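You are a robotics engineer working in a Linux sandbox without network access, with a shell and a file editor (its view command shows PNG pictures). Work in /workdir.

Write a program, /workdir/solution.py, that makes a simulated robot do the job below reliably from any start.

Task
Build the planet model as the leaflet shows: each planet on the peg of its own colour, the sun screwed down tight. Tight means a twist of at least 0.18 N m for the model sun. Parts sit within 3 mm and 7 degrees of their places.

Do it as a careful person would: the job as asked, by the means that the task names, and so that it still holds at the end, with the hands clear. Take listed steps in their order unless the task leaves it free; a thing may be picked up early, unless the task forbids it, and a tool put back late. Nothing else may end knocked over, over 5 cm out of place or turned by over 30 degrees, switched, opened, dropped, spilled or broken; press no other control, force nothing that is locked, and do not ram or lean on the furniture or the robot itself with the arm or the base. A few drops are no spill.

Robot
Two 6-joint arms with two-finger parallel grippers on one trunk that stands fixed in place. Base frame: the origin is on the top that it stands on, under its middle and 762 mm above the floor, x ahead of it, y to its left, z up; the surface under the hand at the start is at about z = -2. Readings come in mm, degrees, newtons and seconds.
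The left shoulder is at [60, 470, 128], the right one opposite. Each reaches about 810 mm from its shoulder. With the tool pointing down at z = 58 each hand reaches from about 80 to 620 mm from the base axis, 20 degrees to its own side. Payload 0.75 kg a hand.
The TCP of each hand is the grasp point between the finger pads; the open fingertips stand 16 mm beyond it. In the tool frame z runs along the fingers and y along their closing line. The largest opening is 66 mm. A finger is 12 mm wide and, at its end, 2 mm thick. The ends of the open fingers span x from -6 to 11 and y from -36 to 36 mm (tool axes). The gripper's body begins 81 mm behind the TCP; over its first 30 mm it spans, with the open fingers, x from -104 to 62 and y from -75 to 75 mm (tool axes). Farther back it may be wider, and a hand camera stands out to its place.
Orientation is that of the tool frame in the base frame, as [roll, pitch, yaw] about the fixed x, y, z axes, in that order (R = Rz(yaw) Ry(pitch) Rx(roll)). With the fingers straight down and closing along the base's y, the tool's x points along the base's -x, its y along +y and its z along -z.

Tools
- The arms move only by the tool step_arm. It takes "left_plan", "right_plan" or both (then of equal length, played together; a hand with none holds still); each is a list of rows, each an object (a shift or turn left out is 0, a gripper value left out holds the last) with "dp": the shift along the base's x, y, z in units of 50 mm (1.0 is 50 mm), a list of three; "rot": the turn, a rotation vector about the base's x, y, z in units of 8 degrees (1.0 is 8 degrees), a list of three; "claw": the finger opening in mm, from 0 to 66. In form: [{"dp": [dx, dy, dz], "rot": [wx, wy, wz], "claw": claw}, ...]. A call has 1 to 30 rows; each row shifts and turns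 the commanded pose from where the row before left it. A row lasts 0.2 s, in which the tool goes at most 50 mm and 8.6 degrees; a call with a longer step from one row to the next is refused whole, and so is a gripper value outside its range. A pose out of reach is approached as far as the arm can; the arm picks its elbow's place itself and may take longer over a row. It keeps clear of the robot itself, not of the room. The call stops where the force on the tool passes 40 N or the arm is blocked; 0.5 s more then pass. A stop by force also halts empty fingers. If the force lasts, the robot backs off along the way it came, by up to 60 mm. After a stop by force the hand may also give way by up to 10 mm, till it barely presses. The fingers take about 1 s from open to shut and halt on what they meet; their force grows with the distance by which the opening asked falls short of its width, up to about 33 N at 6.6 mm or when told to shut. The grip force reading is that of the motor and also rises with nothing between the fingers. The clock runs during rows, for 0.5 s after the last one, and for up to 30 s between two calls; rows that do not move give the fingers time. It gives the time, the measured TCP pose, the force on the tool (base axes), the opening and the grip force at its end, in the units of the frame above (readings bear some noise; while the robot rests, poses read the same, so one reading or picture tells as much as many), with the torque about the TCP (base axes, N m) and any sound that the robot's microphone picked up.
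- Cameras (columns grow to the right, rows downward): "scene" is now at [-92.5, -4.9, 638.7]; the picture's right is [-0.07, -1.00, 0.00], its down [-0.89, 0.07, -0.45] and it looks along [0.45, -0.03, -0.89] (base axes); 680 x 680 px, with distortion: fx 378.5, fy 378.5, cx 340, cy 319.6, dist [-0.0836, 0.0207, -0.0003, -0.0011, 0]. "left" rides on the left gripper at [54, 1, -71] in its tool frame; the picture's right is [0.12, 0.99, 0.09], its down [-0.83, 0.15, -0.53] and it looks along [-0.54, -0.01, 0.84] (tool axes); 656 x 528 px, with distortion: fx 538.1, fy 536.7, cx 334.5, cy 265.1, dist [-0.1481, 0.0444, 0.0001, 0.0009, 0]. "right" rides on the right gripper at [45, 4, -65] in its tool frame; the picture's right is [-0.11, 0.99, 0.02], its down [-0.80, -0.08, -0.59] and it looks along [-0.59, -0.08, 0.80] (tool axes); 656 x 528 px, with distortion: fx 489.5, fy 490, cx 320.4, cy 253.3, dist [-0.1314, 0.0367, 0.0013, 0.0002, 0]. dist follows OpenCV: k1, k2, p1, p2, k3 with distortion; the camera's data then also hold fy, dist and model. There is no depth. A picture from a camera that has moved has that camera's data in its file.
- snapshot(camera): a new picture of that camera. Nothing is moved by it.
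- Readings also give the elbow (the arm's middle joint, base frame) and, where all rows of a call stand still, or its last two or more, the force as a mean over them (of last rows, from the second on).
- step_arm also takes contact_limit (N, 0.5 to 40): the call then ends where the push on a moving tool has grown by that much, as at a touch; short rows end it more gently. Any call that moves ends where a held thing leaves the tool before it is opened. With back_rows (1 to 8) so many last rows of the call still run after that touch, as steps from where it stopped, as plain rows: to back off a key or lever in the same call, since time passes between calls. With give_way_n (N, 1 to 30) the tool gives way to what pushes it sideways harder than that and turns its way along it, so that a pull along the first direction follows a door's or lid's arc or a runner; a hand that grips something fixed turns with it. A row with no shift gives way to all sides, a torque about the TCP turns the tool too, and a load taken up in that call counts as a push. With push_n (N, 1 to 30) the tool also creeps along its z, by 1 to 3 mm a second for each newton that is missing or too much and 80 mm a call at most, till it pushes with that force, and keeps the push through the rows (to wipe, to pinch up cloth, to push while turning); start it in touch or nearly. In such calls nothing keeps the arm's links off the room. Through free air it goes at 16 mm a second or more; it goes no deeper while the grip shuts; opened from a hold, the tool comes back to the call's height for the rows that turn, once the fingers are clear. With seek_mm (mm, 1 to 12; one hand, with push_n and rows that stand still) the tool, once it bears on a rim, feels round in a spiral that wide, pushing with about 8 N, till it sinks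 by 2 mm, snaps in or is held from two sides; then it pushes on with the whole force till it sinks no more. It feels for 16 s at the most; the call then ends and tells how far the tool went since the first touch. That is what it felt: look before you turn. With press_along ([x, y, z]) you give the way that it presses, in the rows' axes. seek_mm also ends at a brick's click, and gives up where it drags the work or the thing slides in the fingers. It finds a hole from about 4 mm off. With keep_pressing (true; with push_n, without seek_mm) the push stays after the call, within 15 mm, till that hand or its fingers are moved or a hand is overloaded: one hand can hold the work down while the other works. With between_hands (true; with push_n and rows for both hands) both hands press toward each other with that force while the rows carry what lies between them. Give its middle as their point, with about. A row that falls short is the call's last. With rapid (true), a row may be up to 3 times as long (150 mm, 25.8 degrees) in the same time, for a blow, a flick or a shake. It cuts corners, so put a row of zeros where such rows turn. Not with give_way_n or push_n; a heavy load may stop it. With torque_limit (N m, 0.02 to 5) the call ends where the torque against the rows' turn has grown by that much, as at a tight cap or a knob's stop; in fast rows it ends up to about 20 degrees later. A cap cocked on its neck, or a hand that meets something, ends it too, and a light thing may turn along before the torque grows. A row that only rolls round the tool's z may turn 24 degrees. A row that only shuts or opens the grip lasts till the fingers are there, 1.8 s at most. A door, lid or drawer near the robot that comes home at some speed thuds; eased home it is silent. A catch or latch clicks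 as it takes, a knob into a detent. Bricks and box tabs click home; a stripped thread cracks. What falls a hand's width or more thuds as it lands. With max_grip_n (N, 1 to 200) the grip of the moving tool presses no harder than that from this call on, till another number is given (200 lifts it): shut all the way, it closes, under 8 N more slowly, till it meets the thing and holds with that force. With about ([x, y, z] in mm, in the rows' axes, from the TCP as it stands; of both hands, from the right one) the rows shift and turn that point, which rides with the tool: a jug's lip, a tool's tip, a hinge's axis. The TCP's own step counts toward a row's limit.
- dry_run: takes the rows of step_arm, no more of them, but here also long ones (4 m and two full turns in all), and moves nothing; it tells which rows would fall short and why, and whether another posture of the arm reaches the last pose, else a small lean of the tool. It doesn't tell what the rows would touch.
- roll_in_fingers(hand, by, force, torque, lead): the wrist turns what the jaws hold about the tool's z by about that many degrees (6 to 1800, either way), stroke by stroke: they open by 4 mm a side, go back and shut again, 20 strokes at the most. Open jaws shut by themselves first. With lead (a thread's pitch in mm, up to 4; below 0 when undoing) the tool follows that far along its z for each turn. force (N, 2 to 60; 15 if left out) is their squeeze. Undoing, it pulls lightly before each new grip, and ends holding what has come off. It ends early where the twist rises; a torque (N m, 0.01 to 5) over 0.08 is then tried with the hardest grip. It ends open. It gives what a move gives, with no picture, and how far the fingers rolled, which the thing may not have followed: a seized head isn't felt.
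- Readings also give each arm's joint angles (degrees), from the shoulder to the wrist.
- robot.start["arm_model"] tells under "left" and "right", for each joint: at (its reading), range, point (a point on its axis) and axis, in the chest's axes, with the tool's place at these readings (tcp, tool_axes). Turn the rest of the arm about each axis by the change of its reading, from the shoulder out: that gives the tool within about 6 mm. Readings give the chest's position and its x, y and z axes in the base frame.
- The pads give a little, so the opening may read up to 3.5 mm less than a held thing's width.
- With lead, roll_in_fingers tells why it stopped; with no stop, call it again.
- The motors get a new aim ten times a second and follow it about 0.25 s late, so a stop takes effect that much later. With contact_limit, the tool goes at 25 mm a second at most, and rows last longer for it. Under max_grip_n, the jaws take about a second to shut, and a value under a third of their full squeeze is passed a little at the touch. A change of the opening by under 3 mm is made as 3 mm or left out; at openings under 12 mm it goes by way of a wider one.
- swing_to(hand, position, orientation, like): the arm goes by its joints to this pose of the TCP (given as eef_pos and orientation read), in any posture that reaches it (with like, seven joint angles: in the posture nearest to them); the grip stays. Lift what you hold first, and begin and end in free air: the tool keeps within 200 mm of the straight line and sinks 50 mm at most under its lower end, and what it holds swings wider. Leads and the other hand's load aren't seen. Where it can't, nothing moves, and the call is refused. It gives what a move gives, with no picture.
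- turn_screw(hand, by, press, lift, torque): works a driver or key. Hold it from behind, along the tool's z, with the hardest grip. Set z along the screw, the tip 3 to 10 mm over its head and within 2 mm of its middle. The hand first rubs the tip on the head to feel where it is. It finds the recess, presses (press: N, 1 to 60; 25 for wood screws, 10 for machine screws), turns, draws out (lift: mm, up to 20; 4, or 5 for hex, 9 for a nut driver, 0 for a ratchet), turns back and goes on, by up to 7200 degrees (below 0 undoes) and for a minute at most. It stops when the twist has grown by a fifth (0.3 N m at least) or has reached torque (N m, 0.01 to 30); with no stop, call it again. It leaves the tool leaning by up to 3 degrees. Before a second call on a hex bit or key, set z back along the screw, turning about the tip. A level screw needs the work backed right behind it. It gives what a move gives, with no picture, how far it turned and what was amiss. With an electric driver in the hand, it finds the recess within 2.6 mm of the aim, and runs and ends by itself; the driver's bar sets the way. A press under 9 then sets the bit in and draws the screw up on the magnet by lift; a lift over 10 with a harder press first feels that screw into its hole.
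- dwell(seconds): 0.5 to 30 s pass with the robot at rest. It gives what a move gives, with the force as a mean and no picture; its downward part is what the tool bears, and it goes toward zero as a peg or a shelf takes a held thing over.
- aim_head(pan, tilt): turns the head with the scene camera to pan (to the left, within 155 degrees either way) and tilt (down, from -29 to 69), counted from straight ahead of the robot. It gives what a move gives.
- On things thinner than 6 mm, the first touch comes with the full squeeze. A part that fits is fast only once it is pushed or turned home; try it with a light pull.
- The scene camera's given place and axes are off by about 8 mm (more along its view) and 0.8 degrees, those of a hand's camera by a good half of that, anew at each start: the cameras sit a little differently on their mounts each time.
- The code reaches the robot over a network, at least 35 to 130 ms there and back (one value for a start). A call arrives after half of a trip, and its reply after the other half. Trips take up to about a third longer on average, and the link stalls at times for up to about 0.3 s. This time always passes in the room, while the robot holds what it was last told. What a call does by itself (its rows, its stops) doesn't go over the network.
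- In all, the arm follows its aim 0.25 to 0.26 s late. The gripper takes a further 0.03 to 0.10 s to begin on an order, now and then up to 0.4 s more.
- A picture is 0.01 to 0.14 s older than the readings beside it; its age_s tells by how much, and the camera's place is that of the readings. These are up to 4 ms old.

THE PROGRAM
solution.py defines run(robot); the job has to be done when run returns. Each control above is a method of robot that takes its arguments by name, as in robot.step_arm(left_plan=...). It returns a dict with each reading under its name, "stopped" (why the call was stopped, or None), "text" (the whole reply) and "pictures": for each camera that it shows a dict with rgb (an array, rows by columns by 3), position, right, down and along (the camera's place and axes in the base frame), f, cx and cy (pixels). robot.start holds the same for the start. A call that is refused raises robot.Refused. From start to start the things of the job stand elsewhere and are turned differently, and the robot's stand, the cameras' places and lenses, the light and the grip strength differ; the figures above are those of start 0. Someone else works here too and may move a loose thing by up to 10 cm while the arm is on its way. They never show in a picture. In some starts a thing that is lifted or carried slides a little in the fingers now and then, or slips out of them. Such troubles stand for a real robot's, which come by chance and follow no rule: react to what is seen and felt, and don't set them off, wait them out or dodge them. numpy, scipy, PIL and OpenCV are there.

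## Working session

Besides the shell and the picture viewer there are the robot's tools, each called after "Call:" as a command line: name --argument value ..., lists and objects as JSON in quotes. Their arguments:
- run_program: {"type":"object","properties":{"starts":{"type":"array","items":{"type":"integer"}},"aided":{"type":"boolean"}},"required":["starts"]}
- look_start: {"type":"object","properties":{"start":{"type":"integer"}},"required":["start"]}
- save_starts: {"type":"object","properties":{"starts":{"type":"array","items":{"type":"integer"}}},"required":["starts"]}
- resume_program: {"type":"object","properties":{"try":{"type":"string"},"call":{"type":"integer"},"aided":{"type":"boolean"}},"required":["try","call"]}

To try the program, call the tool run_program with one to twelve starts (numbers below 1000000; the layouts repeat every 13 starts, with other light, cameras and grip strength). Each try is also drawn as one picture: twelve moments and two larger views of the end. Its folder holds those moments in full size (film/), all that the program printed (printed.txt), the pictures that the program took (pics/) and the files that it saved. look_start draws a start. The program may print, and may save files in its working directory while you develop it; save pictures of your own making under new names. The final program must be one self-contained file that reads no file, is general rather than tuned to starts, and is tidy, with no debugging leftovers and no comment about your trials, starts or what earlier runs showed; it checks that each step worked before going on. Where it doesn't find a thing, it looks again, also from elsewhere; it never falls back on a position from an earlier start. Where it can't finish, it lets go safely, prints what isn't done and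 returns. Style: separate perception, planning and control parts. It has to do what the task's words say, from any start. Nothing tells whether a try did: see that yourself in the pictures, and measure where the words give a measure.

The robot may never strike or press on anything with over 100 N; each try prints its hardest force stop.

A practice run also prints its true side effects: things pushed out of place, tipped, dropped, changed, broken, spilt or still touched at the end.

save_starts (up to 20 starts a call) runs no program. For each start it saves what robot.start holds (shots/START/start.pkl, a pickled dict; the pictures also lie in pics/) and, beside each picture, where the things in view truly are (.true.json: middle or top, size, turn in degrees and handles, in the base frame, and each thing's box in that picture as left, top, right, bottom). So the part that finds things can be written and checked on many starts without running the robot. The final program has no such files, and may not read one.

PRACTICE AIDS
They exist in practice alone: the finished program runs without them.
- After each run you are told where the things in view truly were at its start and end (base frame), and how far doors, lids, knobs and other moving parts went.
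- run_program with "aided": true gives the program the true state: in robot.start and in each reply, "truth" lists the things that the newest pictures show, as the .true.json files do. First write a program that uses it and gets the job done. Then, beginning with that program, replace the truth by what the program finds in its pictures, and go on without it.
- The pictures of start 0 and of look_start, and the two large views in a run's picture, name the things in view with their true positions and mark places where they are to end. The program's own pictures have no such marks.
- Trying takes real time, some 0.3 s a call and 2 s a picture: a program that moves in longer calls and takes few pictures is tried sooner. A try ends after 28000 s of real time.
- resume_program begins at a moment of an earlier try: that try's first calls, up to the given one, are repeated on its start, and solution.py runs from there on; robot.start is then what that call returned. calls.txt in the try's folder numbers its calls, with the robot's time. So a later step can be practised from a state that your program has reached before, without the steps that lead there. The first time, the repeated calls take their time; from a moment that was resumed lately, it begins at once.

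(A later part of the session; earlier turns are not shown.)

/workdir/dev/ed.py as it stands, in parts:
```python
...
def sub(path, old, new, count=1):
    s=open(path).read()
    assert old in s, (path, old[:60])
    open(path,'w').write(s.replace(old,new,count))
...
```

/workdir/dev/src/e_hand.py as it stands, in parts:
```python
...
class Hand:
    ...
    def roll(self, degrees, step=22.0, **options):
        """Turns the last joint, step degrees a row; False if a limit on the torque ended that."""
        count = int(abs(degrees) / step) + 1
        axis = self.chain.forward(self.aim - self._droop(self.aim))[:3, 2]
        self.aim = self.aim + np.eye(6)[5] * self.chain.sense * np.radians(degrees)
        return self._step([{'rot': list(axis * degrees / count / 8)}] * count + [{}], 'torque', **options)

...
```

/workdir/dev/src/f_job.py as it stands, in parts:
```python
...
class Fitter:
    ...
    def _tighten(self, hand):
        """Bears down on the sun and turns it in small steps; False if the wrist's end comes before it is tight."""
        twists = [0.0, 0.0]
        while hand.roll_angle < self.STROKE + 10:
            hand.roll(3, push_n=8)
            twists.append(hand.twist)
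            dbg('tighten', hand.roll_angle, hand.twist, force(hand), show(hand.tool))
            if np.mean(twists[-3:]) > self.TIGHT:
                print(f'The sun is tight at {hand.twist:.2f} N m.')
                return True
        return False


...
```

```bash
cd /workdir && python - <<'E'
exec(open('/workdir/dev/ed.py').read())
sub('f_job.py','hand.roll(3, push_n=8)','hand.roll(3, push_n=min(max(len(twists), 8), 20))')
sub('f_job.py','''        """Bears down on the sun and turns it in small steps; False if the wrist's end comes before it is tight."""''','''        """Turns the sun in small steps under a growing push; False if the wrist's end comes before it is tight."""''')
E
sed -n '110,200p' dev/src/a_head.py; sed -n '150,400p' dev/src/c_view.py
```

```text
def tool_rot(heading, pitch=0.0, roll=0.0):
    """Fingers down, the camera behind them looking along heading; pitch swings the tips ahead (degrees)."""
    heading, pitch, roll = np.radians([heading, pitch, roll])
    return rot_z(heading) @ rot_y(-pitch) @ rot_x(roll) @ np.diag([-1.0, 1.0, -1.0])


class Chain:
    """The six joints of one arm. Angles are in radians."""

    UPPER_ARM = np.array([59.55, 0.0, 300.0])
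    FOREARM = 300.0
    HAND = 199.8
    FLANGE = np.array([[0.0, 0.0, 1.0], [0.0, 1.0, 0.0], [-1.0, 0.0, 0.0]])

    def __init__(self, description, chest):
        self.shoulder = np.round(np.asarray(chest, float) + description['point'][1])
        self.sense = np.sign(description['axis'][0][2])
        self.limits = np.radians(np.delete(description['range'], 2, axis=0))

    def links(self, q):
        """The tool's pose, the joints' axes and a point on each axis."""
        waist = rot_z(self.sense * q[0])
        upper = waist @ rot_y(q[1])
        fore = upper @ rot_y(q[2] - np.pi / 2)
        hand = fore @ rot_x(self.sense * q[3]) @ rot_y(q[4])
        elbow = self.shoulder + upper @ self.UPPER_ARM
        wrist = elbow + fore[:, 0] * self.FOREARM
        tool = pose(wrist + hand[:, 0] * self.HAND, hand @ rot_x(self.sense * q[5]) @ self.FLANGE)
        axes = [self.sense * UP, waist[:, 1], waist[:, 1], self.sense * fore[:, 0], hand[:, 1],
                self.sense * hand[:, 0]]
        return tool, np.array(axes), np.array([self.shoulder, self.shoulder, elbow, wrist, wrist, wrist])

    def forward(self, q):
        return self.links(q)[0]

    def jacobian(self, q, point):
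        _, axes, points = self.links(q)
        return np.vstack([np.cross(axes, point - points).T, axes.T])

    def backward(self, tool, spare=3.0):
        """The joint angles for a tool pose, or None where it is out of reach or near a joint's end."""
        to_wrist = tool[:3, 3] - tool[:3, 2] * self.HAND - self.shoulder
        upper, span = np.linalg.norm(self.UPPER_ARM), np.linalg.norm(to_wrist)
        if not 120 < span < upper + self.FOREARM - spare:
            return None
        crook = np.arctan2(self.UPPER_ARM[0], self.UPPER_ARM[2])
        azimuth = np.arctan2(to_wrist[1], to_wrist[0])
        at_shoulder = np.arccos((upper ** 2 + span ** 2 - self.FOREARM ** 2) / (2 * upper * span))
        at_elbow = np.arccos((upper ** 2 + self.FOREARM ** 2 - span ** 2) / (2 * upper * self.FOREARM))
        q1 = np.arccos(to_wrist[2] / span) - at_shoulder - crook
        q2 = np.pi - at_elbow + crook
        W = (rot_z(azimuth) @ rot_y(q1 + q2 - np.pi / 2)).T @ tool[:3, :3] @ self.FLANGE.T
        q = np.array([self.sense * azimuth, q1, q2, self.sense * np.arctan2(W[1, 0], -W[2, 0]),
                      np.arccos(np.clip(W[0, 0], -1, 1)), self.sense * np.arctan2(W[0, 1], W[0, 2])])
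        margin = np.radians(spare)
        inside = np.all((q > self.limits[:, 0] + margin) & (q < self.limits[:, 1] - margin))
        return q if inside and q[4] > np.radians(8) else None

    def gravity(self, q):
        """The torque (N m) that the arm's own weight roughly puts on each joint."""
        tool, axes, points = self.links(q)
        masses = ((0.8, 0.3 * points[1] + 0.7 * points[2], 2), (0.75, (points[2] + points[3]) / 2, 3),
                  (0.9, tool[:3, 3] - 110 * tool[:3, 2], 6))
        torque = np.zeros(6)
        for mass, centre, count in masses:
            lever = (centre - points[:count]) * mass * 9.81e-3
            torque[:count] += lever[:, 0] * axes[:count, 1] - lever[:, 1] * axes[:count, 0]
        return torque


            near = cv2.dilate(spot, np.ones((5, 5))) > 0
            around = (cv2.dilate(spot, np.ones((9, 9))) > 0) & ~near & blue[window]
            if taken[window][spot > 0].any() or not around.any():
                continue
            red = view.rgb[window][..., 0].astype(float)
            dark, light = np.median(red[around]), np.percentile(red[spot > 0], 90)
            if light < 1.25 * dark + 20:
                continue
            weight = np.clip(((red - dark) / (light - dark) - 0.25) / 0.5, 0, 1) * near
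            v, u = np.mgrid[window]
            spots.append((np.average(u, weights=weight), np.average(v, weights=weight), weight.sum()))
            taken[window] |= weight > 0.5
    return np.array(spots).reshape(-1, 3)


def match_stars(view, spots, stars, table, yaw):
    """A rough level pose of the base that lays its stars on the spots, or None."""
    if len(spots) < 5:
        return None
    seen = view.on_plane(spots[np.argsort(-spots[:, 2])[:40], :2], table + stars[0, 2]) @ [1, 1j, 0]
    known = stars @ [1, 1j, 0]
    pairs = [(i, j) for i, j in itertools.combinations(range(min(len(seen), 18)), 2)
             if 25 < abs(seen[i] - seen[j]) < 135]
    if not pairs:
        return None
    i, j, a, b = np.array([pair + (a, b) for pair in pairs for a, b in itertools.permutations(range(16), 2)]).T
    turn = (seen[j] - seen[i]) / (known[b] - known[a])
    shift = seen[i] - turn * known[a]
    likely = (np.abs(np.abs(turn) - 1) < 0.17) & (np.abs(wrap(np.angle(turn) - yaw)) <= np.pi / 4 + 0.02)
    if not likely.any():
        return None
    turn, shift = turn[likely], shift[likely]
    misses = np.abs((turn[:, None] * known + shift[:, None])[:, :, None] - seen).min(axis=2)
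    scores = np.exp(-(misses / 3) ** 2).sum(axis=1)
    best = scores.argmax()
    if scores[best] < 4.4:
        return None
    guess = turn[best] * known + shift[best]
    pixels = view.project(np.c_[guess.real, guess.imag, table + stars[:, 2]])
    return pose([shift[best].real, shift[best].imag, table], rot_z(np.angle(turn[best]))), pixels, misses[best] < 4


def locate_by_stars(view, kit, former, doubt):
    """The base's pose and the number of stars that agree with it, or None.

    The base is level and as high as in its former pose; doubt gives how far (mm, radians) the view may belie
    that. Its pattern repeats every quarter turn, so the turn nearest to the former one is given.
    """
    spots = star_spots(view)
    rough = match_stars(view, spots, kit.stars, former[2, 3], yaw_of(former))
    if rough is None:
        return None
    start, pixels, used = rough
    prior = np.diag(1 / np.array([1e3, 1e3, doubt[0], doubt[1], doubt[1], 10.0]) ** 2)
    T = start
    for tolerance in (None, None, None, 6.0, 3.0, 1.5, 1.0, 0.7, 0.7):
        points = carry(T, kit.stars)
        expected = view.project(points)
        if tolerance is not None:
            pixels = expected
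        distances = np.linalg.norm(pixels[:, None] - spots[None, :, :2], axis=2)
        weight = used * 1.0 if tolerance is None else 1 / (1 + (distances.min(axis=1) / tolerance) ** 4) ** 2
        miss = (spots[distances.argmin(axis=1), :2] - expected).ravel()
        rates = view.pixel_rates(points, T[:3, 3]).reshape(-1, 6)
        weighted = rates.T * np.repeat(weight, 2) / 0.15 ** 2
        T = nudged(T, np.linalg.solve(weighted @ rates + prior, weighted @ miss + prior @ twist_between(T, start)))
    agreeing = int((distances.min(axis=1) < 0.8).sum())
    return (T, agreeing) if agreeing >= 5 else None


# ---- Calibration of a hand and its camera --------------------------------------------

class Calibration:
    """Relates an arm's joint readings to where its tool and camera truly are."""

    SPREAD = np.r_[np.radians([0.7, 1.0, 1.0, 2.5, 2.5, 2.5]),    # joint offsets
                   np.radians([0.05, 0.2, 0.15, 0.15]),           # sag of joints 2 to 5, per N m
                   4.0, 4.0, 5.0, np.radians([0.3, 0.3, 0.3])]    # the camera on its bracket

    def __init__(self, chain, stated_mount, values=None):
        self.chain = chain
        self.stated_mount = stated_mount
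        self.values = np.zeros(len(self.SPREAD)) if values is None else values
        self.mount = nudged(stated_mount, self.values[10:])
        self.frame = pose()

    def error(self, q):
        return self.values[:6] + np.r_[0, self.values[6:10], 0] * self.chain.gravity(q)

    def tool(self, q):
        return self.frame @ self.chain.forward(q + self.error(q))

    def camera(self, q):
        return self.tool(q) @ self.mount

    def readings_for(self, tool, spare=3.0):
        """The joint readings at which the tool truly has this pose, or None if it can't."""
        true = self.chain.backward(inverse(self.frame) @ tool, 0.5)
        if true is None:
            return None
        q = true - self.error(true - self.error(true))
        check = self.chain.backward(self.chain.forward(q), spare)
        return q if check is not None and np.allclose(check, q, atol=1e-3) else None


def fit_calibration(calibration, sightings, scale_spread):
    """Fits a calibration to sightings (joint readings, pose of the base in the camera) of the resting base.

    Gives the calibration, the base's pose, the factor on the kit's size and each sighting's miss in mm.
    """
    first = levelled(calibration.camera(sightings[-1][0]) @ sightings[-1][1])
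    spread = np.r_[Calibration.SPREAD, 50.0, 50.0, 30.0, 1.0, scale_spread]
    noise = np.r_[0.35, 0.35, 0.35, np.radians([0.1, 0.1, 0.1])]

    def unpack(x):
        x = x * spread
        return (Calibration(calibration.chain, calibration.stated_mount, x[:16]),
                nudged(first, np.r_[x[16:19], 0, 0, x[19]]), 1 + x[20])

    def misses(x):
        trial, base, factor = unpack(x)
        return np.array([twist_between(base, trial.camera(q) @ pose(seen[:3, 3] * factor, seen[:3, :3]))
                         for q, seen in sightings])

    best = least_squares(lambda x: np.r_[(misses(x) / noise).ravel(), x], np.zeros(len(spread)), method='lm').x
    return *unpack(best), np.linalg.norm(misses(best) / noise * noise[0], axis=1)


# ---- Fitting a shape to the edges in pictures ----------------------------------------

@dataclass
class Fit:
    pose: np.ndarray
    support: float          # the share of the visible outline that lies on an edge
    count: int              # how many outline points were visible

    def holds(self, support=0.6, count=25):
        return self.support >= support and self.count >= count

    def merit(self):
        return self.count * (self.support - 0.45)


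def visible_outline(view, shape, T, others=()):
    """The shape's outline as far as the view shows it: points, their pixels and the pixels' normals."""
    eye = carry(inverse(T), view.eye)
    local, along = joined([solid.outline(eye) for solid in shape])
    points = carry(T, local)
    pixels = view.project(points)
    step = view.project(carry(T, local + 0.05 * along)) - pixels
    keep = view.sees(points)
    keep[keep] = ~hidden_by(shape, eye, local[keep], -0.15) & ~hidden_by(others, view.eye, points[keep], 0.5)
    return points[keep], pixels[keep], unit(np.c_[step[:, 1], -step[:, 0]])[keep]


def edge_offsets(view, pixels, normals, reach):
    """For each pixel, the way along its normal to the likeliest edge, and how clear that edge is (0 to 1)."""
    steps = np.arange(-np.ceil(reach) - 2, np.ceil(reach) + 2.1, 0.5)
    line = pixels[:, None] + steps[:, None] * normals[:, None]
    aside = 1.2 * normals[:, None, ::-1] * [1, -1]
    profile = sum(view.sample(view.features, line + k * aside) for k in (-1, 0, 1)) / 3
    slope = np.linalg.norm(profile[:, 2:] - profile[:, :-2], axis=2)
    before, here, after = slope[:, :-2], slope[:, 1:-1], slope[:, 2:]
    clearness = here ** 2 / (here ** 2 + 1.5 ** 2) * ((here >= before) & (here > after))
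    merit = clearness * here ** 0.3 * np.exp(-(steps[2:-2] / reach) ** 2)
    pick = np.arange(len(pixels)), merit.argmax(axis=1)
    bend = np.minimum(before[pick] - 2 * here[pick] + after[pick], -1e-6)
    return steps[2:-2][pick[1]] + np.clip(0.25 * (before[pick] - after[pick]) / bend, -0.5, 0.5), clearness[pick]


def twist_scores(view, shape, T, twists, others=()):
    """For each twist of the pose T, how well it lays the shape's outline on edges, up to 1."""
    points, _, normals = visible_outline(view, shape, T, others)
    if len(points) < 10:
        return np.zeros(len(twists))
    thin = slice(None, None, 1 + len(points) // 250)
    moved = (points[thin] - T[:3, 3]) @ Rotation.from_rotvec(-twists[:, 3:]).as_matrix()
    pixels = view.project((moved + T[:3, 3] + twists[:, None, :3]).reshape(-1, 3)).reshape(len(twists), -1, 2)
    return (view.sample(view.edges, pixels) * doubled(normals[thin] @ [1, 1j])).sum(axis=2).mean(axis=1)


def best_twist(view, shape, T, twists, others=()):
    scores = twist_scores(view, shape, T, twists, others)
    return nudged(T, twists[scores.argmax()]) if scores.any() else T


def level_shifts(view, T, reach):
    """Twists that shift a pose level by up to reach mm, about two pixels apart."""
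    count = min(2 * int(reach / view.pixel_size(T[:3, 3]) / 2) + 3, 61)
    shifts = grid((-reach, reach, count), (-reach, reach, count))
    shifts = shifts[np.linalg.norm(shifts, axis=1) <= reach]
    return np.c_[shifts, np.zeros((len(shifts), 4))]


def turns_about(axis, degrees, step=0.5):
    """Twists that turn a pose about an axis by up to so many degrees."""
    return np.outer(np.radians(np.arange(-degrees, degrees + 0.01, step)), np.r_[0, 0, 0, axis])


def trust(shifts, turns, axes=np.eye(3)):
    """The information matrix of a pose that is in doubt by so many mm along and degrees about the given axes."""
    spread = np.r_[np.broadcast_to(shifts, 3), np.radians(np.broadcast_to(turns, 3))]
    both = np.kron(np.eye(2), axes)
    return both @ np.diag(spread ** -2.0) @ both.T


def fit_shape(view, shape, start, prior, others=(), first_reach=5.0):
    """Refines a shape's pose on the view's edges; prior is the trust in start, others are solids that may hide it."""
    T = start
    for reach in (first_reach, first_reach, 4.0, 3.0, 2.5, 2.0, 1.5, 1.5):
        points, pixels, normals = visible_outline(view, shape, T, others)
        if not len(points):
            return Fit(start, 0.0, 0)
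        offsets, clearness = edge_offsets(view, pixels, normals, reach)
        rates = np.einsum('nk,nkj->nj', normals, view.pixel_rates(points, T[:3, 3]))
        weighted = rates.T * clearness / (1 + (offsets / (0.5 * reach)) ** 2) ** 2
        T = nudged(T, np.linalg.solve(prior + weighted @ rates, prior @ twist_between(T, start) + weighted @ offsets))
    field = view.sample(view.edges, (pixels + offsets[:, None] * normals)[None])[0]
    parallel = (field * doubled(normals @ [1, 1j])).sum(axis=1) > np.maximum(0.85 * np.linalg.norm(field, axis=1), 0.3)
    return Fit(T, float(np.mean((np.abs(offsets) < 1.2) & parallel)), len(points))
```

```bash
cd /workdir && rm -rf dev/src_032 && cp -r dev/src dev/src_032 && python dev/release.py && python -m py_compile solution.py && md5sum solution.py
```

```text
undefined set()
unused set()
unused attrs set()
in sample {'self'}
2448 lines
85866951a77a7e1fe1c293a92636df3d  solution.py
```

Call:
run_program --starts '[200,201,202,203,204,205,206,207,208,209,210,211]'

```text
start 200: the program ran to its end; ended at 1139 s after 631 calls; force stops 0; side effects: none; picture: runs/032_start200/film.png
truly, at the start (base frame, mm): star base middle [338.0, -100.0, 31.0], turned -127.0 degrees; white orbit arm middle [256.0, 170.0, 15.0], turned -96.0 degrees; orange orbit arm middle [307.0, 174.0, 15.0], turned -96.0 degrees; pink orbit arm middle [358.0, 180.0, 15.0], turned -96.0 degrees; purple orbit arm middle [408.0, 176.0, 15.0], turned -96.0 degrees; planet mercury middle [235.0, -473.0, 11.0], turned -86.0 degrees; planet venus middle [378.0, -391.0, 13.0], turned -86.0 degrees; planet earth middle [226.0, -326.0, 13.0], turned -86.0 degrees; planet mars middle [309.0, -469.0, 12.0], turned -86.0 degrees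; planet jupiter middle [304.0, -395.0, 20.0], turned -86.0 degrees; planet saturn middle [231.0, -400.0, 17.0], turned -86.0 degrees; planet uranus middle [373.0, -317.0, 16.0], turned -86.0 degrees; planet neptune middle [300.0, -322.0, 15.0], turned -86.0 degrees; planet ring middle [397.0, 77.0, 10.0], turned -96.0 degrees; model sun middle [379.0, -461.0, 30.0], turned -86.0 degrees; bead heat press switch middle [470.0, -376.0, 17.0], slid to 0.0 (shut 0.0, open 14.0)
truly, at the end (base frame, mm): star base middle [136.0, -90.0, 31.0], turned -129.0 degrees; white orbit arm middle [133.0, -93.0, 24.0], turned -131.0 degrees; orange orbit arm middle [131.0, -84.0, 35.0], turned 141.0 degrees; pink orbit arm middle [137.0, -95.0, 46.0], turned -85.0 degrees; purple orbit arm middle [141.0, -89.0, 58.0], turned 5.0 degrees; planet mercury middle [99.0, -92.0, 72.0], turned 38.0 degrees; planet venus middle [183.0, -85.0, 74.0], turned 158.0 degrees; planet earth middle [132.0, -37.0, 63.0], turned -157.0 degrees; planet mars middle [142.0, -153.0, 62.0], turned -7.0 degrees; planet jupiter middle [192.0, -134.0, 59.0], turned -35.0 degrees; planet saturn middle [69.0, -35.0, 56.0], turned 24.0 degrees; planet uranus middle [195.0, -23.0, 43.0], turned -53.0 degrees; planet neptune middle [72.0, -163.0, 43.0], turned -39.0 degrees; planet ring middle [69.0, -35.0, 61.0], turned 74.0 degrees; model sun middle [136.0, -90.0, 91.0], turned -39.0 degrees; parts tray middle [302.0, -396.0, -1.0], turned -86.0 degrees
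truly, parts that move: bead heat press switch slides from 0 (shut) to 14 (open) mm: 0 at the start, 0 to 0 on the way, 0 at the end; motif dial turns from 0 (shut) to 70 (open) degrees: 0 at the start, 0 to 0 on the way, 0 at the end
The sun is tight at 0.38 N m.
The planet model is built.

start 201: the program ran to its end; ended at 1146 s after 647 calls; force stops 0; side effects: none; picture: runs/032_start201/film.png
truly, at the start (base frame, mm): star base middle [365.0, -123.0, 37.0], turned -114.0 degrees; white orbit arm middle [275.0, 165.0, 20.0], turned -92.0 degrees; orange orbit arm middle [316.0, 171.0, 20.0], turned 89.0 degrees; pink orbit arm middle [383.0, 177.0, 20.0], turned -91.0 degrees; purple orbit arm middle [429.0, 183.0, 20.0], turned 87.0 degrees; planet mercury middle [251.0, -300.0, 16.0], turned 119.0 degrees; planet venus middle [318.0, -486.0, 18.0], turned -58.0 degrees; planet earth middle [408.0, -338.0, 18.0], turned 87.0 degrees; planet mars middle [406.0, -409.0, 17.0], turned 119.0 degrees; planet jupiter middle [326.0, -405.0, 26.0], turned -96.0 degrees; planet saturn middle [392.0, -463.0, 22.0], turned 60.0 degrees; planet uranus middle [359.0, -311.0, 21.0], turned 73.0 degrees; planet neptune middle [273.0, -444.0, 20.0], turned 88.0 degrees; planet ring middle [427.0, 72.0, 15.0], turned 108.0 degrees; model sun middle [247.0, -381.0, 36.0], turned 154.0 degrees; wooden star middle [375.0, 517.0, -1.0], turned 145.0 degrees
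truly, at the end (base frame, mm): star base middle [230.0, -69.0, 37.0], turned -139.0 degrees; white orbit arm middle [226.0, -72.0, 29.0], turned -138.0 degrees; orange orbit arm middle [225.0, -63.0, 41.0], turned 130.0 degrees; pink orbit arm middle [230.0, -75.0, 53.0], turned -93.0 degrees; purple orbit arm middle [235.0, -69.0, 64.0], turned -4.0 degrees; planet mercury middle [191.0, -66.0, 80.0], turned 102.0 degrees; planet venus middle [279.0, -72.0, 82.0], turned 164.0 degrees; planet earth middle [234.0, -14.0, 70.0], turned 101.0 degrees; planet mars middle [226.0, -136.0, 69.0], turned 116.0 degrees; planet jupiter middle [278.0, -126.0, 66.0], turned -56.0 degrees; planet saturn middle [172.0, 1.0, 62.0], turned 133.0 degrees; planet uranus middle [299.0, -8.0, 49.0], turned 116.0 degrees; planet neptune middle [153.0, -137.0, 49.0], turned 146.0 degrees; planet ring middle [172.0, 2.0, 68.0], turned 165.0 degrees; model sun middle [230.0, -69.0, 100.0], turned -8.0 degrees; blunt pencil middle [338.0, 392.0, 1.0], turned 89.0 degrees
truly, parts that move: motif dial turns from 0 (shut) to 70 (open) degrees: 0 at the start, 0 to 0 on the way, 0 at the end; bead heat press switch slides from 0 (shut) to 14 (open) mm: 0 at the start, 0 to 0 on the way, 0 at the end
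The sun is tight at 0.33 N m.
Trying again: the venus has swung between the fingers.
Trying again: the venus is not as it was.
The planet model is built.

start 202: the program ran to its end; ended at 1067 s after 638 calls; force stops 0; side effects: none; picture: runs/032_start202/film.png
truly, at the start (base frame, mm): star base middle [289.0, -9.0, 38.0], turned -71.0 degrees; white orbit arm middle [211.0, 214.0, 22.0], turned 100.0 degrees; orange orbit arm middle [271.0, 239.0, 22.0], turned -79.0 degrees; pink orbit arm middle [314.0, 254.0, 22.0], turned -83.0 degrees; purple orbit arm middle [363.0, 268.0, 22.0], turned -84.0 degrees; planet mercury middle [279.0, -318.0, 17.0], turned -14.0 degrees; planet venus middle [301.0, -467.0, 19.0], turned -160.0 degrees; planet earth middle [369.0, -444.0, 19.0], turned -106.0 degrees; planet mars middle [431.0, -319.0, 18.0], turned -24.0 degrees; planet jupiter middle [341.0, -356.0, 27.0], turned -21.0 degrees; planet saturn middle [284.0, -373.0, 23.0], turned 122.0 degrees; planet uranus middle [399.0, -270.0, 22.0], turned 123.0 degrees; planet neptune middle [324.0, -300.0, 21.0], turned -6.0 degrees; planet ring middle [384.0, 159.0, 16.0], turned 87.0 degrees; model sun middle [434.0, -408.0, 37.0], turned -17.0 degrees; crank sharpener crank middle [502.0, 411.0, 96.0], turned to -0.0 degrees (shut 0.0, open 360.0)
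truly, at the end (base frame, mm): star base middle [237.0, -2.0, 38.0], turned -124.0 degrees; white orbit arm middle [235.0, -6.0, 30.0], turned -125.0 degrees; orange orbit arm middle [231.0, 3.0, 42.0], turned 144.0 degrees; pink orbit arm middle [239.0, -8.0, 54.0], turned -81.0 degrees; purple orbit arm middle [242.0, -1.0, 66.0], turned 12.0 degrees; planet mercury middle [199.0, -10.0, 81.0], turned -15.0 degrees; planet venus middle [286.0, 9.0, 83.0], turned -102.0 degrees; planet earth middle [229.0, 53.0, 72.0], turned -106.0 degrees; planet mars middle [248.0, -69.0, 71.0], turned -17.0 degrees; planet jupiter middle [299.0, -47.0, 68.0], turned 34.0 degrees; planet saturn middle [163.0, 52.0, 64.0], turned 175.0 degrees; planet uranus middle [292.0, 74.0, 51.0], turned 149.0 degrees; planet neptune middle [178.0, -87.0, 50.0], turned 33.0 degrees; planet ring middle [163.0, 52.0, 70.0], turned -173.0 degrees; model sun middle [237.0, -2.0, 102.0], turned 153.0 degrees; blunt pencil middle [256.0, 427.0, 1.0], turned 97.0 degrees
truly, parts that move: crank sharpener crank turns from 0 (shut) to 360 (open) degrees: -0 at the start, -0 to -0 on the way, -0 at the end; motif dial turns from 0 (shut) to 70 (open) degrees: 0 at the start, 0 to 0 on the way, 0 at the end; bead heat press switch slides from 0 (shut) to 14 (open) mm: 0 at the start, 0 to 0 on the way, 0 at the end
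The sun is tight at 0.38 N m.
The planet model is built.

start 203: the program ran to its end; ended at 1029 s after 606 calls; force stops 0; side effects: none; picture: runs/032_start203/film.png
truly, at the start (base frame, mm): star base middle [347.0, -97.0, 36.0], turned -65.0 degrees; white orbit arm middle [244.0, 176.0, 20.0], turned 101.0 degrees; orange orbit arm middle [296.0, 210.0, 20.0], turned 87.0 degrees; pink orbit arm middle [360.0, 226.0, 20.0], turned -100.0 degrees; purple orbit arm middle [416.0, 216.0, 20.0], turned 83.0 degrees; planet mercury middle [265.0, -490.0, 16.0], turned -136.0 degrees; planet venus middle [329.0, -445.0, 17.0], turned 25.0 degrees; planet earth middle [369.0, -265.0, 18.0], turned -161.0 degrees; planet mars middle [412.0, -360.0, 17.0], turned -164.0 degrees; planet jupiter middle [343.0, -368.0, 25.0], turned 67.0 degrees; planet saturn middle [265.0, -398.0, 22.0], turned 150.0 degrees; planet uranus middle [281.0, -326.0, 20.0], turned 61.0 degrees; planet neptune middle [209.0, -347.0, 20.0], turned -144.0 degrees; planet ring middle [413.0, 117.0, 15.0], turned -74.0 degrees; model sun middle [395.0, -414.0, 35.0], turned -168.0 degrees; crank sharpener middle [527.0, 419.0, 61.0], turned -82.0 degrees
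truly, at the end (base frame, mm): star base middle [221.0, -34.0, 36.0], turned -125.0 degrees; white orbit arm middle [219.0, -37.0, 29.0], turned -127.0 degrees; orange orbit arm middle [215.0, -29.0, 40.0], turned 143.0 degrees; pink orbit arm middle [222.0, -39.0, 52.0], turned -82.0 degrees; purple orbit arm middle [226.0, -33.0, 63.0], turned 11.0 degrees; planet mercury middle [183.0, -41.0, 78.0], turned -154.0 degrees; planet venus middle [269.0, -25.0, 80.0], turned 65.0 degrees; planet earth middle [214.0, 20.0, 69.0], turned -108.0 degrees; planet mars middle [230.0, -98.0, 68.0], turned -124.0 degrees; planet jupiter middle [280.0, -78.0, 65.0], turned 105.0 degrees; planet saturn middle [151.0, 19.0, 61.0], turned -157.0 degrees; planet uranus middle [276.0, 39.0, 48.0], turned 99.0 degrees; planet neptune middle [161.0, -114.0, 48.0], turned -106.0 degrees; planet ring middle [151.0, 19.0, 67.0], turned -110.0 degrees; model sun middle [221.0, -34.0, 98.0], turned 13.0 degrees; blunt pencil middle [291.0, 413.0, 1.0], turned 94.0 degrees
truly, parts that move: bead heat press switch slides from 0 (shut) to 14 (open) mm: 0 at the start, 0 to 0 on the way, 0 at the end
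The sun is tight at 0.33 N m.
The planet model is built.

start 204: the program ran to its end; ended at 1178 s after 685 calls; force stops 0; side effects: none; picture: runs/032_start204/film.png
truly, at the start (base frame, mm): star base middle [334.0, -37.0, 36.0], turned -87.0 degrees; white orbit arm middle [245.0, 210.0, 19.0], turned 100.0 degrees; orange orbit arm middle [296.0, 229.0, 19.0], turned -80.0 degrees; pink orbit arm middle [349.0, 265.0, 19.0], turned -79.0 degrees; purple orbit arm middle [410.0, 263.0, 19.0], turned 114.0 degrees; planet mercury middle [415.0, -331.0, 15.0], turned 45.0 degrees; planet venus middle [303.0, -417.0, 17.0], turned -82.0 degrees; planet earth middle [345.0, -280.0, 18.0], turned -61.0 degrees; planet mars middle [260.0, -280.0, 16.0], turned -57.0 degrees; planet jupiter middle [335.0, -345.0, 25.0], turned -143.0 degrees; planet saturn middle [274.0, -358.0, 22.0], turned -80.0 degrees; planet uranus middle [356.0, -393.0, 20.0], turned 32.0 degrees; planet neptune middle [401.0, -279.0, 20.0], turned 129.0 degrees; planet ring middle [418.0, 157.0, 13.0], turned -77.0 degrees; model sun middle [425.0, -438.0, 35.0], turned -110.0 degrees; parts tray middle [351.0, -346.0, 3.0], turned -89.0 degrees
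truly, at the end (base frame, mm): star base middle [246.0, -12.0, 36.0], turned -145.0 degrees; white orbit arm middle [241.0, -15.0, 29.0], turned -146.0 degrees; orange orbit arm middle [241.0, -5.0, 40.0], turned 122.0 degrees; pink orbit arm middle [244.0, -18.0, 52.0], turned -103.0 degrees; purple orbit arm middle [250.0, -13.0, 64.0], turned -13.0 degrees; planet mercury middle [208.0, -3.0, 79.0], turned 91.0 degrees; planet venus middle [293.0, -23.0, 81.0], turned -65.0 degrees; planet earth middle [258.0, 41.0, 70.0], turned -135.0 degrees; planet mars middle [231.0, -76.0, 68.0], turned -40.0 degrees; planet jupiter middle [285.0, -75.0, 65.0], turned -111.0 degrees; planet saturn middle [197.0, 64.0, 62.0], turned -21.0 degrees; planet uranus middle [322.0, 39.0, 49.0], turned 126.0 degrees; planet neptune middle [161.0, -69.0, 48.0], turned 148.0 degrees; planet ring middle [197.0, 64.0, 67.0], turned 15.0 degrees; model sun middle [246.0, -12.0, 99.0], turned -99.0 degrees; blunt pencil middle [280.0, 443.0, 0.0], turned 96.0 degrees
truly, parts that move: motif dial turns from 0 (shut) to 70 (open) degrees: 0 at the start, 0 to 0 on the way, 0 at the end
The sun is tight at 0.37 N m.
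Trying again: the model is not where it was.
The planet model is built.

start 205: the program ran to its end; ended at 1800 s after 980 calls; force stops 0; side effects: orrery tray l was pushed out of place; picture: runs/032_start205/film.png
truly, at the start (base frame, mm): star base middle [331.0, -76.0, 31.0], turned -117.0 degrees; white orbit arm middle [234.0, 205.0, 17.0], turned 93.0 degrees; orange orbit arm middle [288.0, 227.0, 17.0], turned -81.0 degrees; pink orbit arm middle [353.0, 217.0, 17.0], turned -80.0 degrees; purple orbit arm middle [402.0, 239.0, 17.0], turned 93.0 degrees; planet mercury middle [244.0, -458.0, 11.0], turned -78.0 degrees; planet venus middle [322.0, -415.0, 12.0], turned -150.0 degrees; planet earth middle [318.0, -297.0, 13.0], turned -68.0 degrees; planet mars middle [383.0, -331.0, 12.0], turned 38.0 degrees; planet jupiter middle [329.0, -374.0, 20.0], turned 78.0 degrees; planet saturn middle [257.0, -366.0, 17.0], turned 36.0 degrees; planet uranus middle [223.0, -326.0, 15.0], turned 34.0 degrees; planet neptune middle [387.0, -268.0, 15.0], turned 97.0 degrees; planet ring middle [409.0, 127.0, 11.0], turned -78.0 degrees; model sun middle [387.0, -399.0, 30.0], turned -52.0 degrees; crank sharpener middle [533.0, 428.0, 53.0], turned -83.0 degrees
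truly, at the end (base frame, mm): star base middle [220.0, -128.0, 31.0], turned -97.0 degrees; white orbit arm middle [220.0, -133.0, 23.0], turned -98.0 degrees; orange orbit arm middle [213.0, -127.0, 35.0], turned 172.0 degrees; pink orbit arm middle [224.0, -132.0, 46.0], turned -53.0 degrees; purple orbit arm middle [224.0, -125.0, 57.0], turned 43.0 degrees; planet mercury middle [193.0, -153.0, 72.0], turned -53.0 degrees; planet venus middle [255.0, -96.0, 74.0], turned 175.0 degrees; planet earth middle [189.0, -86.0, 63.0], turned -91.0 degrees; planet mars middle [260.0, -179.0, 62.0], turned 76.0 degrees; planet jupiter middle [292.0, -137.0, 59.0], turned 164.0 degrees; planet saturn middle [134.0, -116.0, 55.0], turned -172.0 degrees; planet uranus middle [233.0, -40.0, 43.0], turned 5.0 degrees; planet neptune middle [207.0, -225.0, 42.0], turned -170.0 degrees; planet ring middle [134.0, -116.0, 61.0], turned -78.0 degrees; model sun middle [220.0, -128.0, 91.0], turned -140.0 degrees; blunt pencil middle [296.0, 425.0, -4.0], turned 93.0 degrees
truly, parts that move: motif dial turns from 0 (shut) to 70 (open) degrees: 0 at the start, 0 to 0 on the way, 0 at the end
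The sun is tight at 0.39 N m.
Trying again: the venus has swung between the fingers.
Trying again: the venus is not as it was.
Trying again: stopped in row 11 (left hand): the held thing left the tool; the commanded pose is now the measured one.
Trying again: the ring is not as it was.
Trying again: the ring is not as it was.
Trying again: the ring is not as it was.
Trying again: the ring is not as it was.
Trying again: the ring cannot be made out between the fingers.
Trying again: the left hand has met something.
The planet model is built.

start 206: the program ran to its end; ended at 1025 s after 615 calls; force stops 0; side effects: none; picture: runs/032_start206/film.png
truly, at the start (base frame, mm): star base middle [350.0, -88.0, 31.0], turned -97.0 degrees; white orbit arm middle [241.0, 149.0, 15.0], turned 99.0 degrees; orange orbit arm middle [297.0, 183.0, 15.0], turned 96.0 degrees; pink orbit arm middle [367.0, 174.0, 15.0], turned 85.0 degrees; purple orbit arm middle [418.0, 180.0, 15.0], turned -107.0 degrees; planet mercury middle [405.0, -318.0, 11.0], turned 13.0 degrees; planet venus middle [244.0, -272.0, 12.0], turned -96.0 degrees; planet earth middle [357.0, -393.0, 13.0], turned -121.0 degrees; planet mars middle [291.0, -405.0, 12.0], turned 32.0 degrees; planet jupiter middle [358.0, -327.0, 20.0], turned -135.0 degrees; planet saturn middle [260.0, -355.0, 17.0], turned 166.0 degrees; planet uranus middle [421.0, -235.0, 15.0], turned 115.0 degrees; planet neptune middle [332.0, -270.0, 15.0], turned 89.0 degrees; planet ring middle [406.0, 76.0, 9.0], turned 76.0 degrees; model sun middle [433.0, -378.0, 30.0], turned 93.0 degrees; parts tray middle [321.0, 164.0, 1.0], turned -90.0 degrees
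truly, at the end (base frame, mm): star base middle [232.0, -61.0, 31.0], turned -125.0 degrees; white orbit arm middle [229.0, -65.0, 24.0], turned -127.0 degrees; orange orbit arm middle [226.0, -57.0, 35.0], turned 144.0 degrees; pink orbit arm middle [233.0, -67.0, 47.0], turned -80.0 degrees; purple orbit arm middle [237.0, -60.0, 59.0], turned 9.0 degrees; planet mercury middle [194.0, -67.0, 74.0], turned 24.0 degrees; planet venus middle [280.0, -53.0, 76.0], turned -101.0 degrees; planet earth middle [223.0, -7.0, 64.0], turned -155.0 degrees; planet mars middle [244.0, -127.0, 63.0], turned 73.0 degrees; planet jupiter middle [292.0, -105.0, 60.0], turned -96.0 degrees; planet saturn middle [160.0, -8.0, 57.0], turned -109.0 degrees; planet uranus middle [287.0, 12.0, 44.0], turned -178.0 degrees; planet neptune middle [172.0, -142.0, 43.0], turned 127.0 degrees; planet ring middle [160.0, -9.0, 62.0], turned 55.0 degrees; model sun middle [232.0, -61.0, 94.0], turned -62.0 degrees; blunt pencil middle [316.0, 406.0, -5.0], turned 90.0 degrees
truly, parts that move: motif dial turns from 0 (shut) to 70 (open) degrees: 70 at the start, 70 to 70 on the way, 70 at the end; bead heat press switch slides from 0 (shut) to 14 (open) mm: 0 at the start, 0 to 0 on the way, 0 at the end
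The sun is tight at 0.39 N m.
The planet model is built.

start 207: the program ran to its end; ended at 1065 s after 599 calls; force stops 0; side effects: none; picture: runs/032_start207/film.png
truly, at the start (base frame, mm): star base middle [367.0, -35.0, 37.0], turned -110.0 degrees; white orbit arm middle [264.0, 198.0, 20.0], turned 78.0 degrees; orange orbit arm middle [315.0, 220.0, 20.0], turned -102.0 degrees; pink orbit arm middle [363.0, 235.0, 20.0], turned -98.0 degrees; purple orbit arm middle [414.0, 256.0, 20.0], turned 78.0 degrees; planet mercury middle [257.0, -278.0, 16.0], turned -66.0 degrees; planet venus middle [339.0, -247.0, 18.0], turned 102.0 degrees; planet earth middle [396.0, -341.0, 19.0], turned -78.0 degrees; planet mars middle [337.0, -393.0, 17.0], turned -14.0 degrees; planet jupiter middle [335.0, -344.0, 26.0], turned -153.0 degrees; planet saturn middle [251.0, -341.0, 22.0], turned -158.0 degrees; planet uranus middle [421.0, -245.0, 21.0], turned 43.0 degrees; planet neptune middle [263.0, -426.0, 21.0], turned 16.0 degrees; planet ring middle [421.0, 126.0, 15.0], turned 71.0 degrees; model sun middle [425.0, -390.0, 36.0], turned 79.0 degrees; parts tray middle [344.0, -336.0, 4.0], turned -90.0 degrees
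truly, at the end (base frame, mm): star base middle [231.0, -16.0, 37.0], turned -128.0 degrees; white orbit arm middle [228.0, -20.0, 29.0], turned -129.0 degrees; orange orbit arm middle [225.0, -11.0, 40.0], turned 140.0 degrees; pink orbit arm middle [232.0, -22.0, 52.0], turned -84.0 degrees; purple orbit arm middle [236.0, -16.0, 63.0], turned 6.0 degrees; planet mercury middle [193.0, -20.0, 78.0], turned -74.0 degrees; planet venus middle [278.0, -11.0, 80.0], turned 48.0 degrees; planet earth middle [226.0, 37.0, 69.0], turned -87.0 degrees; planet mars middle [237.0, -80.0, 68.0], turned 66.0 degrees; planet jupiter middle [287.0, -62.0, 65.0], turned -160.0 degrees; planet saturn middle [164.0, 40.0, 61.0], turned -92.0 degrees; planet uranus middle [288.0, 53.0, 49.0], turned 77.0 degrees; planet neptune middle [168.0, -92.0, 48.0], turned 37.0 degrees; planet ring middle [165.0, 39.0, 67.0], turned 32.0 degrees; model sun middle [231.0, -16.0, 97.0], turned 159.0 degrees; blunt pencil middle [321.0, 427.0, 2.0], turned 91.0 degrees
truly, parts that move: bead heat press switch slides from 0 (shut) to 14 (open) mm: 0 at the start, 0 to 0 on the way, 0 at the end
The sun is tight at 0.30 N m.
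Trying again: the jupiter is not as it was.
The planet model is built.

start 208: the program ran to its end; ended at 1031 s after 590 calls; force stops 0; side effects: none; picture: runs/032_start208/film.png
truly, at the start (base frame, mm): star base middle [290.0, -23.0, 39.0], turned -55.0 degrees; white orbit arm middle [214.0, 232.0, 22.0], turned 89.0 degrees; orange orbit arm middle [264.0, 261.0, 22.0], turned -86.0 degrees; pink orbit arm middle [311.0, 263.0, 22.0], turned 89.0 degrees; purple orbit arm middle [381.0, 286.0, 22.0], turned 90.0 degrees; planet mercury middle [186.0, -267.0, 18.0], turned 18.0 degrees; planet venus middle [280.0, -408.0, 20.0], turned -91.0 degrees; planet earth middle [222.0, -388.0, 20.0], turned -110.0 degrees; planet mars middle [342.0, -284.0, 19.0], turned -68.0 degrees; planet jupiter middle [288.0, -314.0, 27.0], turned 134.0 degrees; planet saturn middle [189.0, -333.0, 24.0], turned 173.0 degrees; planet uranus middle [272.0, -227.0, 23.0], turned 22.0 degrees; planet neptune middle [339.0, -209.0, 22.0], turned 119.0 degrees; planet ring middle [377.0, 175.0, 16.0], turned -79.0 degrees; model sun middle [365.0, -386.0, 38.0], turned 50.0 degrees; motif dial middle [468.0, 310.0, 140.0], turned to 70.0 degrees (shut 0.0, open 70.0)
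truly, at the end (base frame, mm): star base middle [257.0, -6.0, 39.0], turned -115.0 degrees; white orbit arm middle [255.0, -10.0, 31.0], turned -116.0 degrees; orange orbit arm middle [250.0, -2.0, 43.0], turned 156.0 degrees; pink orbit arm middle [259.0, -11.0, 55.0], turned -69.0 degrees; purple orbit arm middle [262.0, -4.0, 66.0], turned 24.0 degrees; planet mercury middle [221.0, -22.0, 82.0], turned 11.0 degrees; planet venus middle [303.0, 14.0, 84.0], turned -24.0 degrees; planet earth middle [237.0, 46.0, 72.0], turned -74.0 degrees; planet mars middle [281.0, -68.0, 71.0], turned -64.0 degrees; planet jupiter middle [326.0, -37.0, 68.0], turned 155.0 degrees; planet saturn middle [175.0, 32.0, 64.0], turned 68.0 degrees; planet uranus middle [298.0, 78.0, 51.0], turned 25.0 degrees; planet neptune middle [213.0, -98.0, 51.0], turned 94.0 degrees; planet ring middle [175.0, 32.0, 70.0], turned -131.0 degrees; model sun middle [257.0, -6.0, 102.0], turned 150.0 degrees; blunt pencil middle [276.0, 449.0, 2.0], turned 92.0 degrees
truly, parts that move: motif dial turns from 0 (shut) to 70 (open) degrees: 70 at the start, 70 to 70 on the way, 70 at the end
The sun is tight at 0.45 N m.
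The planet model is built.

start 209: the program ran to its end; ended at 1071 s after 607 calls; force stops 0; side effects: none; picture: runs/032_start209/film.png
truly, at the start (base frame, mm): star base middle [294.0, -115.0, 37.0], turned -69.0 degrees; white orbit arm middle [262.0, 175.0, 21.0], turned 88.0 degrees; orange orbit arm middle [316.0, 172.0, 21.0], turned 86.0 degrees; pink orbit arm middle [375.0, 194.0, 21.0], turned 88.0 degrees; purple orbit arm middle [427.0, 177.0, 21.0], turned -119.0 degrees; planet mercury middle [304.0, -469.0, 16.0], turned 134.0 degrees; planet venus middle [208.0, -336.0, 18.0], turned 96.0 degrees; planet earth middle [366.0, -417.0, 18.0], turned 69.0 degrees; planet mars middle [219.0, -480.0, 17.0], turned 72.0 degrees; planet jupiter middle [295.0, -393.0, 26.0], turned -122.0 degrees; planet saturn middle [227.0, -393.0, 22.0], turned 45.0 degrees; planet uranus middle [367.0, -311.0, 21.0], turned 152.0 degrees; planet neptune middle [285.0, -351.0, 20.0], turned -175.0 degrees; planet ring middle [427.0, 83.0, 15.0], turned 82.0 degrees; model sun middle [361.0, -477.0, 36.0], turned 119.0 degrees; wooden star middle [398.0, 526.0, 0.0], turned 142.0 degrees
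truly, at the end (base frame, mm): star base middle [240.0, -49.0, 37.0], turned -142.0 degrees; white orbit arm middle [236.0, -52.0, 29.0], turned -143.0 degrees; orange orbit arm middle [236.0, -43.0, 41.0], turned 127.0 degrees; pink orbit arm middle [239.0, -55.0, 52.0], turned -97.0 degrees; purple orbit arm middle [245.0, -50.0, 64.0], turned -9.0 degrees; planet mercury middle [202.0, -43.0, 79.0], turned 140.0 degrees; planet venus middle [288.0, -57.0, 81.0], turned 88.0 degrees; planet earth middle [246.0, 5.0, 70.0], turned 79.0 degrees; planet mars middle [233.0, -115.0, 68.0], turned 22.0 degrees; planet jupiter middle [284.0, -108.0, 65.0], turned -115.0 degrees; planet saturn middle [187.0, 22.0, 62.0], turned -22.0 degrees; planet uranus middle [313.0, 6.0, 49.0], turned 131.0 degrees; planet neptune middle [160.0, -110.0, 48.0], turned -136.0 degrees; planet ring middle [188.0, 22.0, 67.0], turned 146.0 degrees; model sun middle [240.0, -49.0, 99.0], turned -25.0 degrees; blunt pencil middle [351.0, 413.0, 1.0], turned -93.0 degrees
truly, parts that move: motif dial turns from 0 (shut) to 70 (open) degrees: 70 at the start, 70 to 70 on the way, 70 at the end; bead heat press switch slides from 0 (shut) to 14 (open) mm: 0 at the start, 0 to 0 on the way, 0 at the end
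Trying again: the purple cannot be made out between the fingers.
Trying again: stopped in row 6 (left hand): the held thing left the tool; the commanded pose is now the measured one.
The sun is tight at 0.37 N m.
Trying again: the neptune is not as it was.
The planet model is built.

start 210: the program ran to its end; ended at 980 s after 571 calls; force stops 0; side effects: none; picture: runs/032_start210/film.png
truly, at the start (base frame, mm): star base middle [292.0, -87.0, 33.0], turned -71.0 degrees; white orbit arm middle [232.0, 183.0, 18.0], turned 84.0 degrees; orange orbit arm middle [293.0, 179.0, 18.0], turned 101.0 degrees; pink orbit arm middle [333.0, 193.0, 18.0], turned 105.0 degrees; purple orbit arm middle [396.0, 193.0, 18.0], turned 124.0 degrees; planet mercury middle [250.0, -290.0, 12.0], turned -122.0 degrees; planet venus middle [366.0, -375.0, 14.0], turned -177.0 degrees; planet earth middle [328.0, -267.0, 14.0], turned 7.0 degrees; planet mars middle [326.0, -421.0, 13.0], turned 93.0 degrees; planet jupiter middle [299.0, -366.0, 22.0], turned 32.0 degrees; planet saturn middle [226.0, -353.0, 18.0], turned 123.0 degrees; planet uranus middle [398.0, -258.0, 17.0], turned -37.0 degrees; planet neptune middle [259.0, -440.0, 16.0], turned -91.0 degrees; planet ring middle [370.0, 93.0, 12.0], turned -73.0 degrees; model sun middle [382.0, -444.0, 32.0], turned 88.0 degrees; wooden star middle [364.0, 533.0, -4.0], turned 145.0 degrees
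truly, at the end (base frame, mm): star base middle [230.0, -27.0, 33.0], turned -130.0 degrees; white orbit arm middle [227.0, -30.0, 25.0], turned -133.0 degrees; orange orbit arm middle [224.0, -22.0, 36.0], turned 138.0 degrees; pink orbit arm middle [230.0, -33.0, 48.0], turned -87.0 degrees; purple orbit arm middle [235.0, -27.0, 59.0], turned 2.0 degrees; planet mercury middle [191.0, -28.0, 74.0], turned -128.0 degrees; planet venus middle [278.0, -25.0, 76.0], turned 51.0 degrees; planet earth middle [227.0, 27.0, 65.0], turned -21.0 degrees; planet mars middle [233.0, -92.0, 64.0], turned 137.0 degrees; planet jupiter middle [284.0, -76.0, 61.0], turned 65.0 degrees; planet saturn middle [165.0, 32.0, 57.0], turned -128.0 degrees; planet uranus middle [291.0, 39.0, 45.0], turned 23.0 degrees; planet neptune middle [162.0, -100.0, 44.0], turned -29.0 degrees; planet ring middle [165.0, 32.0, 63.0], turned -100.0 degrees; model sun middle [230.0, -27.0, 94.0], turned 45.0 degrees; blunt pencil middle [323.0, 402.0, -3.0], turned 89.0 degrees
truly, parts that move: motif dial turns from 0 (shut) to 70 (open) degrees: 0 at the start, 0 to 0 on the way, 0 at the end; bead heat press switch slides from 0 (shut) to 14 (open) mm: 0 at the start, 0 to 0 on the way, 0 at the end
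The sun is tight at 0.35 N m.
The planet model is built.

start 211: the program ran to its end; ended at 1450 s after 852 calls; force stops 0; side effects: none; picture: runs/032_start211/film.png
truly, at the start (base frame, mm): star base middle [355.0, -3.0, 39.0], turned -80.0 degrees; white orbit arm middle [210.0, 218.0, 23.0], turned 89.0 degrees; orange orbit arm middle [261.0, 219.0, 23.0], turned -77.0 degrees; pink orbit arm middle [311.0, 263.0, 23.0], turned 101.0 degrees; purple orbit arm middle [384.0, 239.0, 23.0], turned -96.0 degrees; planet mercury middle [283.0, -261.0, 18.0], turned -111.0 degrees; planet venus middle [284.0, -419.0, 20.0], turned -66.0 degrees; planet earth middle [381.0, -389.0, 20.0], turned 149.0 degrees; planet mars middle [445.0, -308.0, 19.0], turned 92.0 degrees; planet jupiter middle [355.0, -341.0, 28.0], turned -167.0 degrees; planet saturn middle [303.0, -319.0, 24.0], turned -179.0 degrees; planet uranus middle [435.0, -270.0, 23.0], turned -7.0 degrees; planet neptune middle [386.0, -255.0, 22.0], turned -52.0 degrees; planet ring middle [376.0, 146.0, 17.0], turned 85.0 degrees; model sun middle [474.0, -380.0, 38.0], turned 64.0 degrees; leaflet middle [589.0, 6.0, 132.0], turned -85.0 degrees
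truly, at the end (base frame, mm): star base middle [227.0, -6.0, 39.0], turned -133.0 degrees; white orbit arm middle [224.0, -10.0, 31.0], turned -134.0 degrees; orange orbit arm middle [222.0, -1.0, 42.0], turned 135.0 degrees; pink orbit arm middle [228.0, -12.0, 54.0], turned -89.0 degrees; purple orbit arm middle [232.0, -6.0, 65.0], turned 0.0 degrees; planet mercury middle [189.0, -6.0, 80.0], turned -121.0 degrees; planet venus middle [276.0, -6.0, 82.0], turned -68.0 degrees; planet earth middle [227.0, 48.0, 71.0], turned 105.0 degrees; planet mars middle [228.0, -72.0, 70.0], turned 81.0 degrees; planet jupiter middle [280.0, -58.0, 67.0], turned -137.0 degrees; planet saturn middle [164.0, 56.0, 64.0], turned -137.0 degrees; planet uranus middle [291.0, 59.0, 51.0], turned 68.0 degrees; planet neptune middle [158.0, -78.0, 50.0], turned -5.0 degrees; planet ring middle [165.0, 56.0, 69.0], turned -139.0 degrees; model sun middle [227.0, -6.0, 100.0], turned -173.0 degrees; blunt pencil middle [243.0, 457.0, 3.0], turned 99.0 degrees
truly, parts that move: motif dial turns from 0 (shut) to 70 (open) degrees: 0 at the start, 0 to 0 on the way, 0 at the end; bead heat press switch slides from 0 (shut) to 14 (open) mm: 0 at the start, 0 to 0 on the way, 0 at the end
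Trying again: the sun has swung between the fingers.
Trying again: the sun does not go on.
Trying again: the sun does not go on.
The sun is tight at 0.40 N m.
The planet model is built.
```

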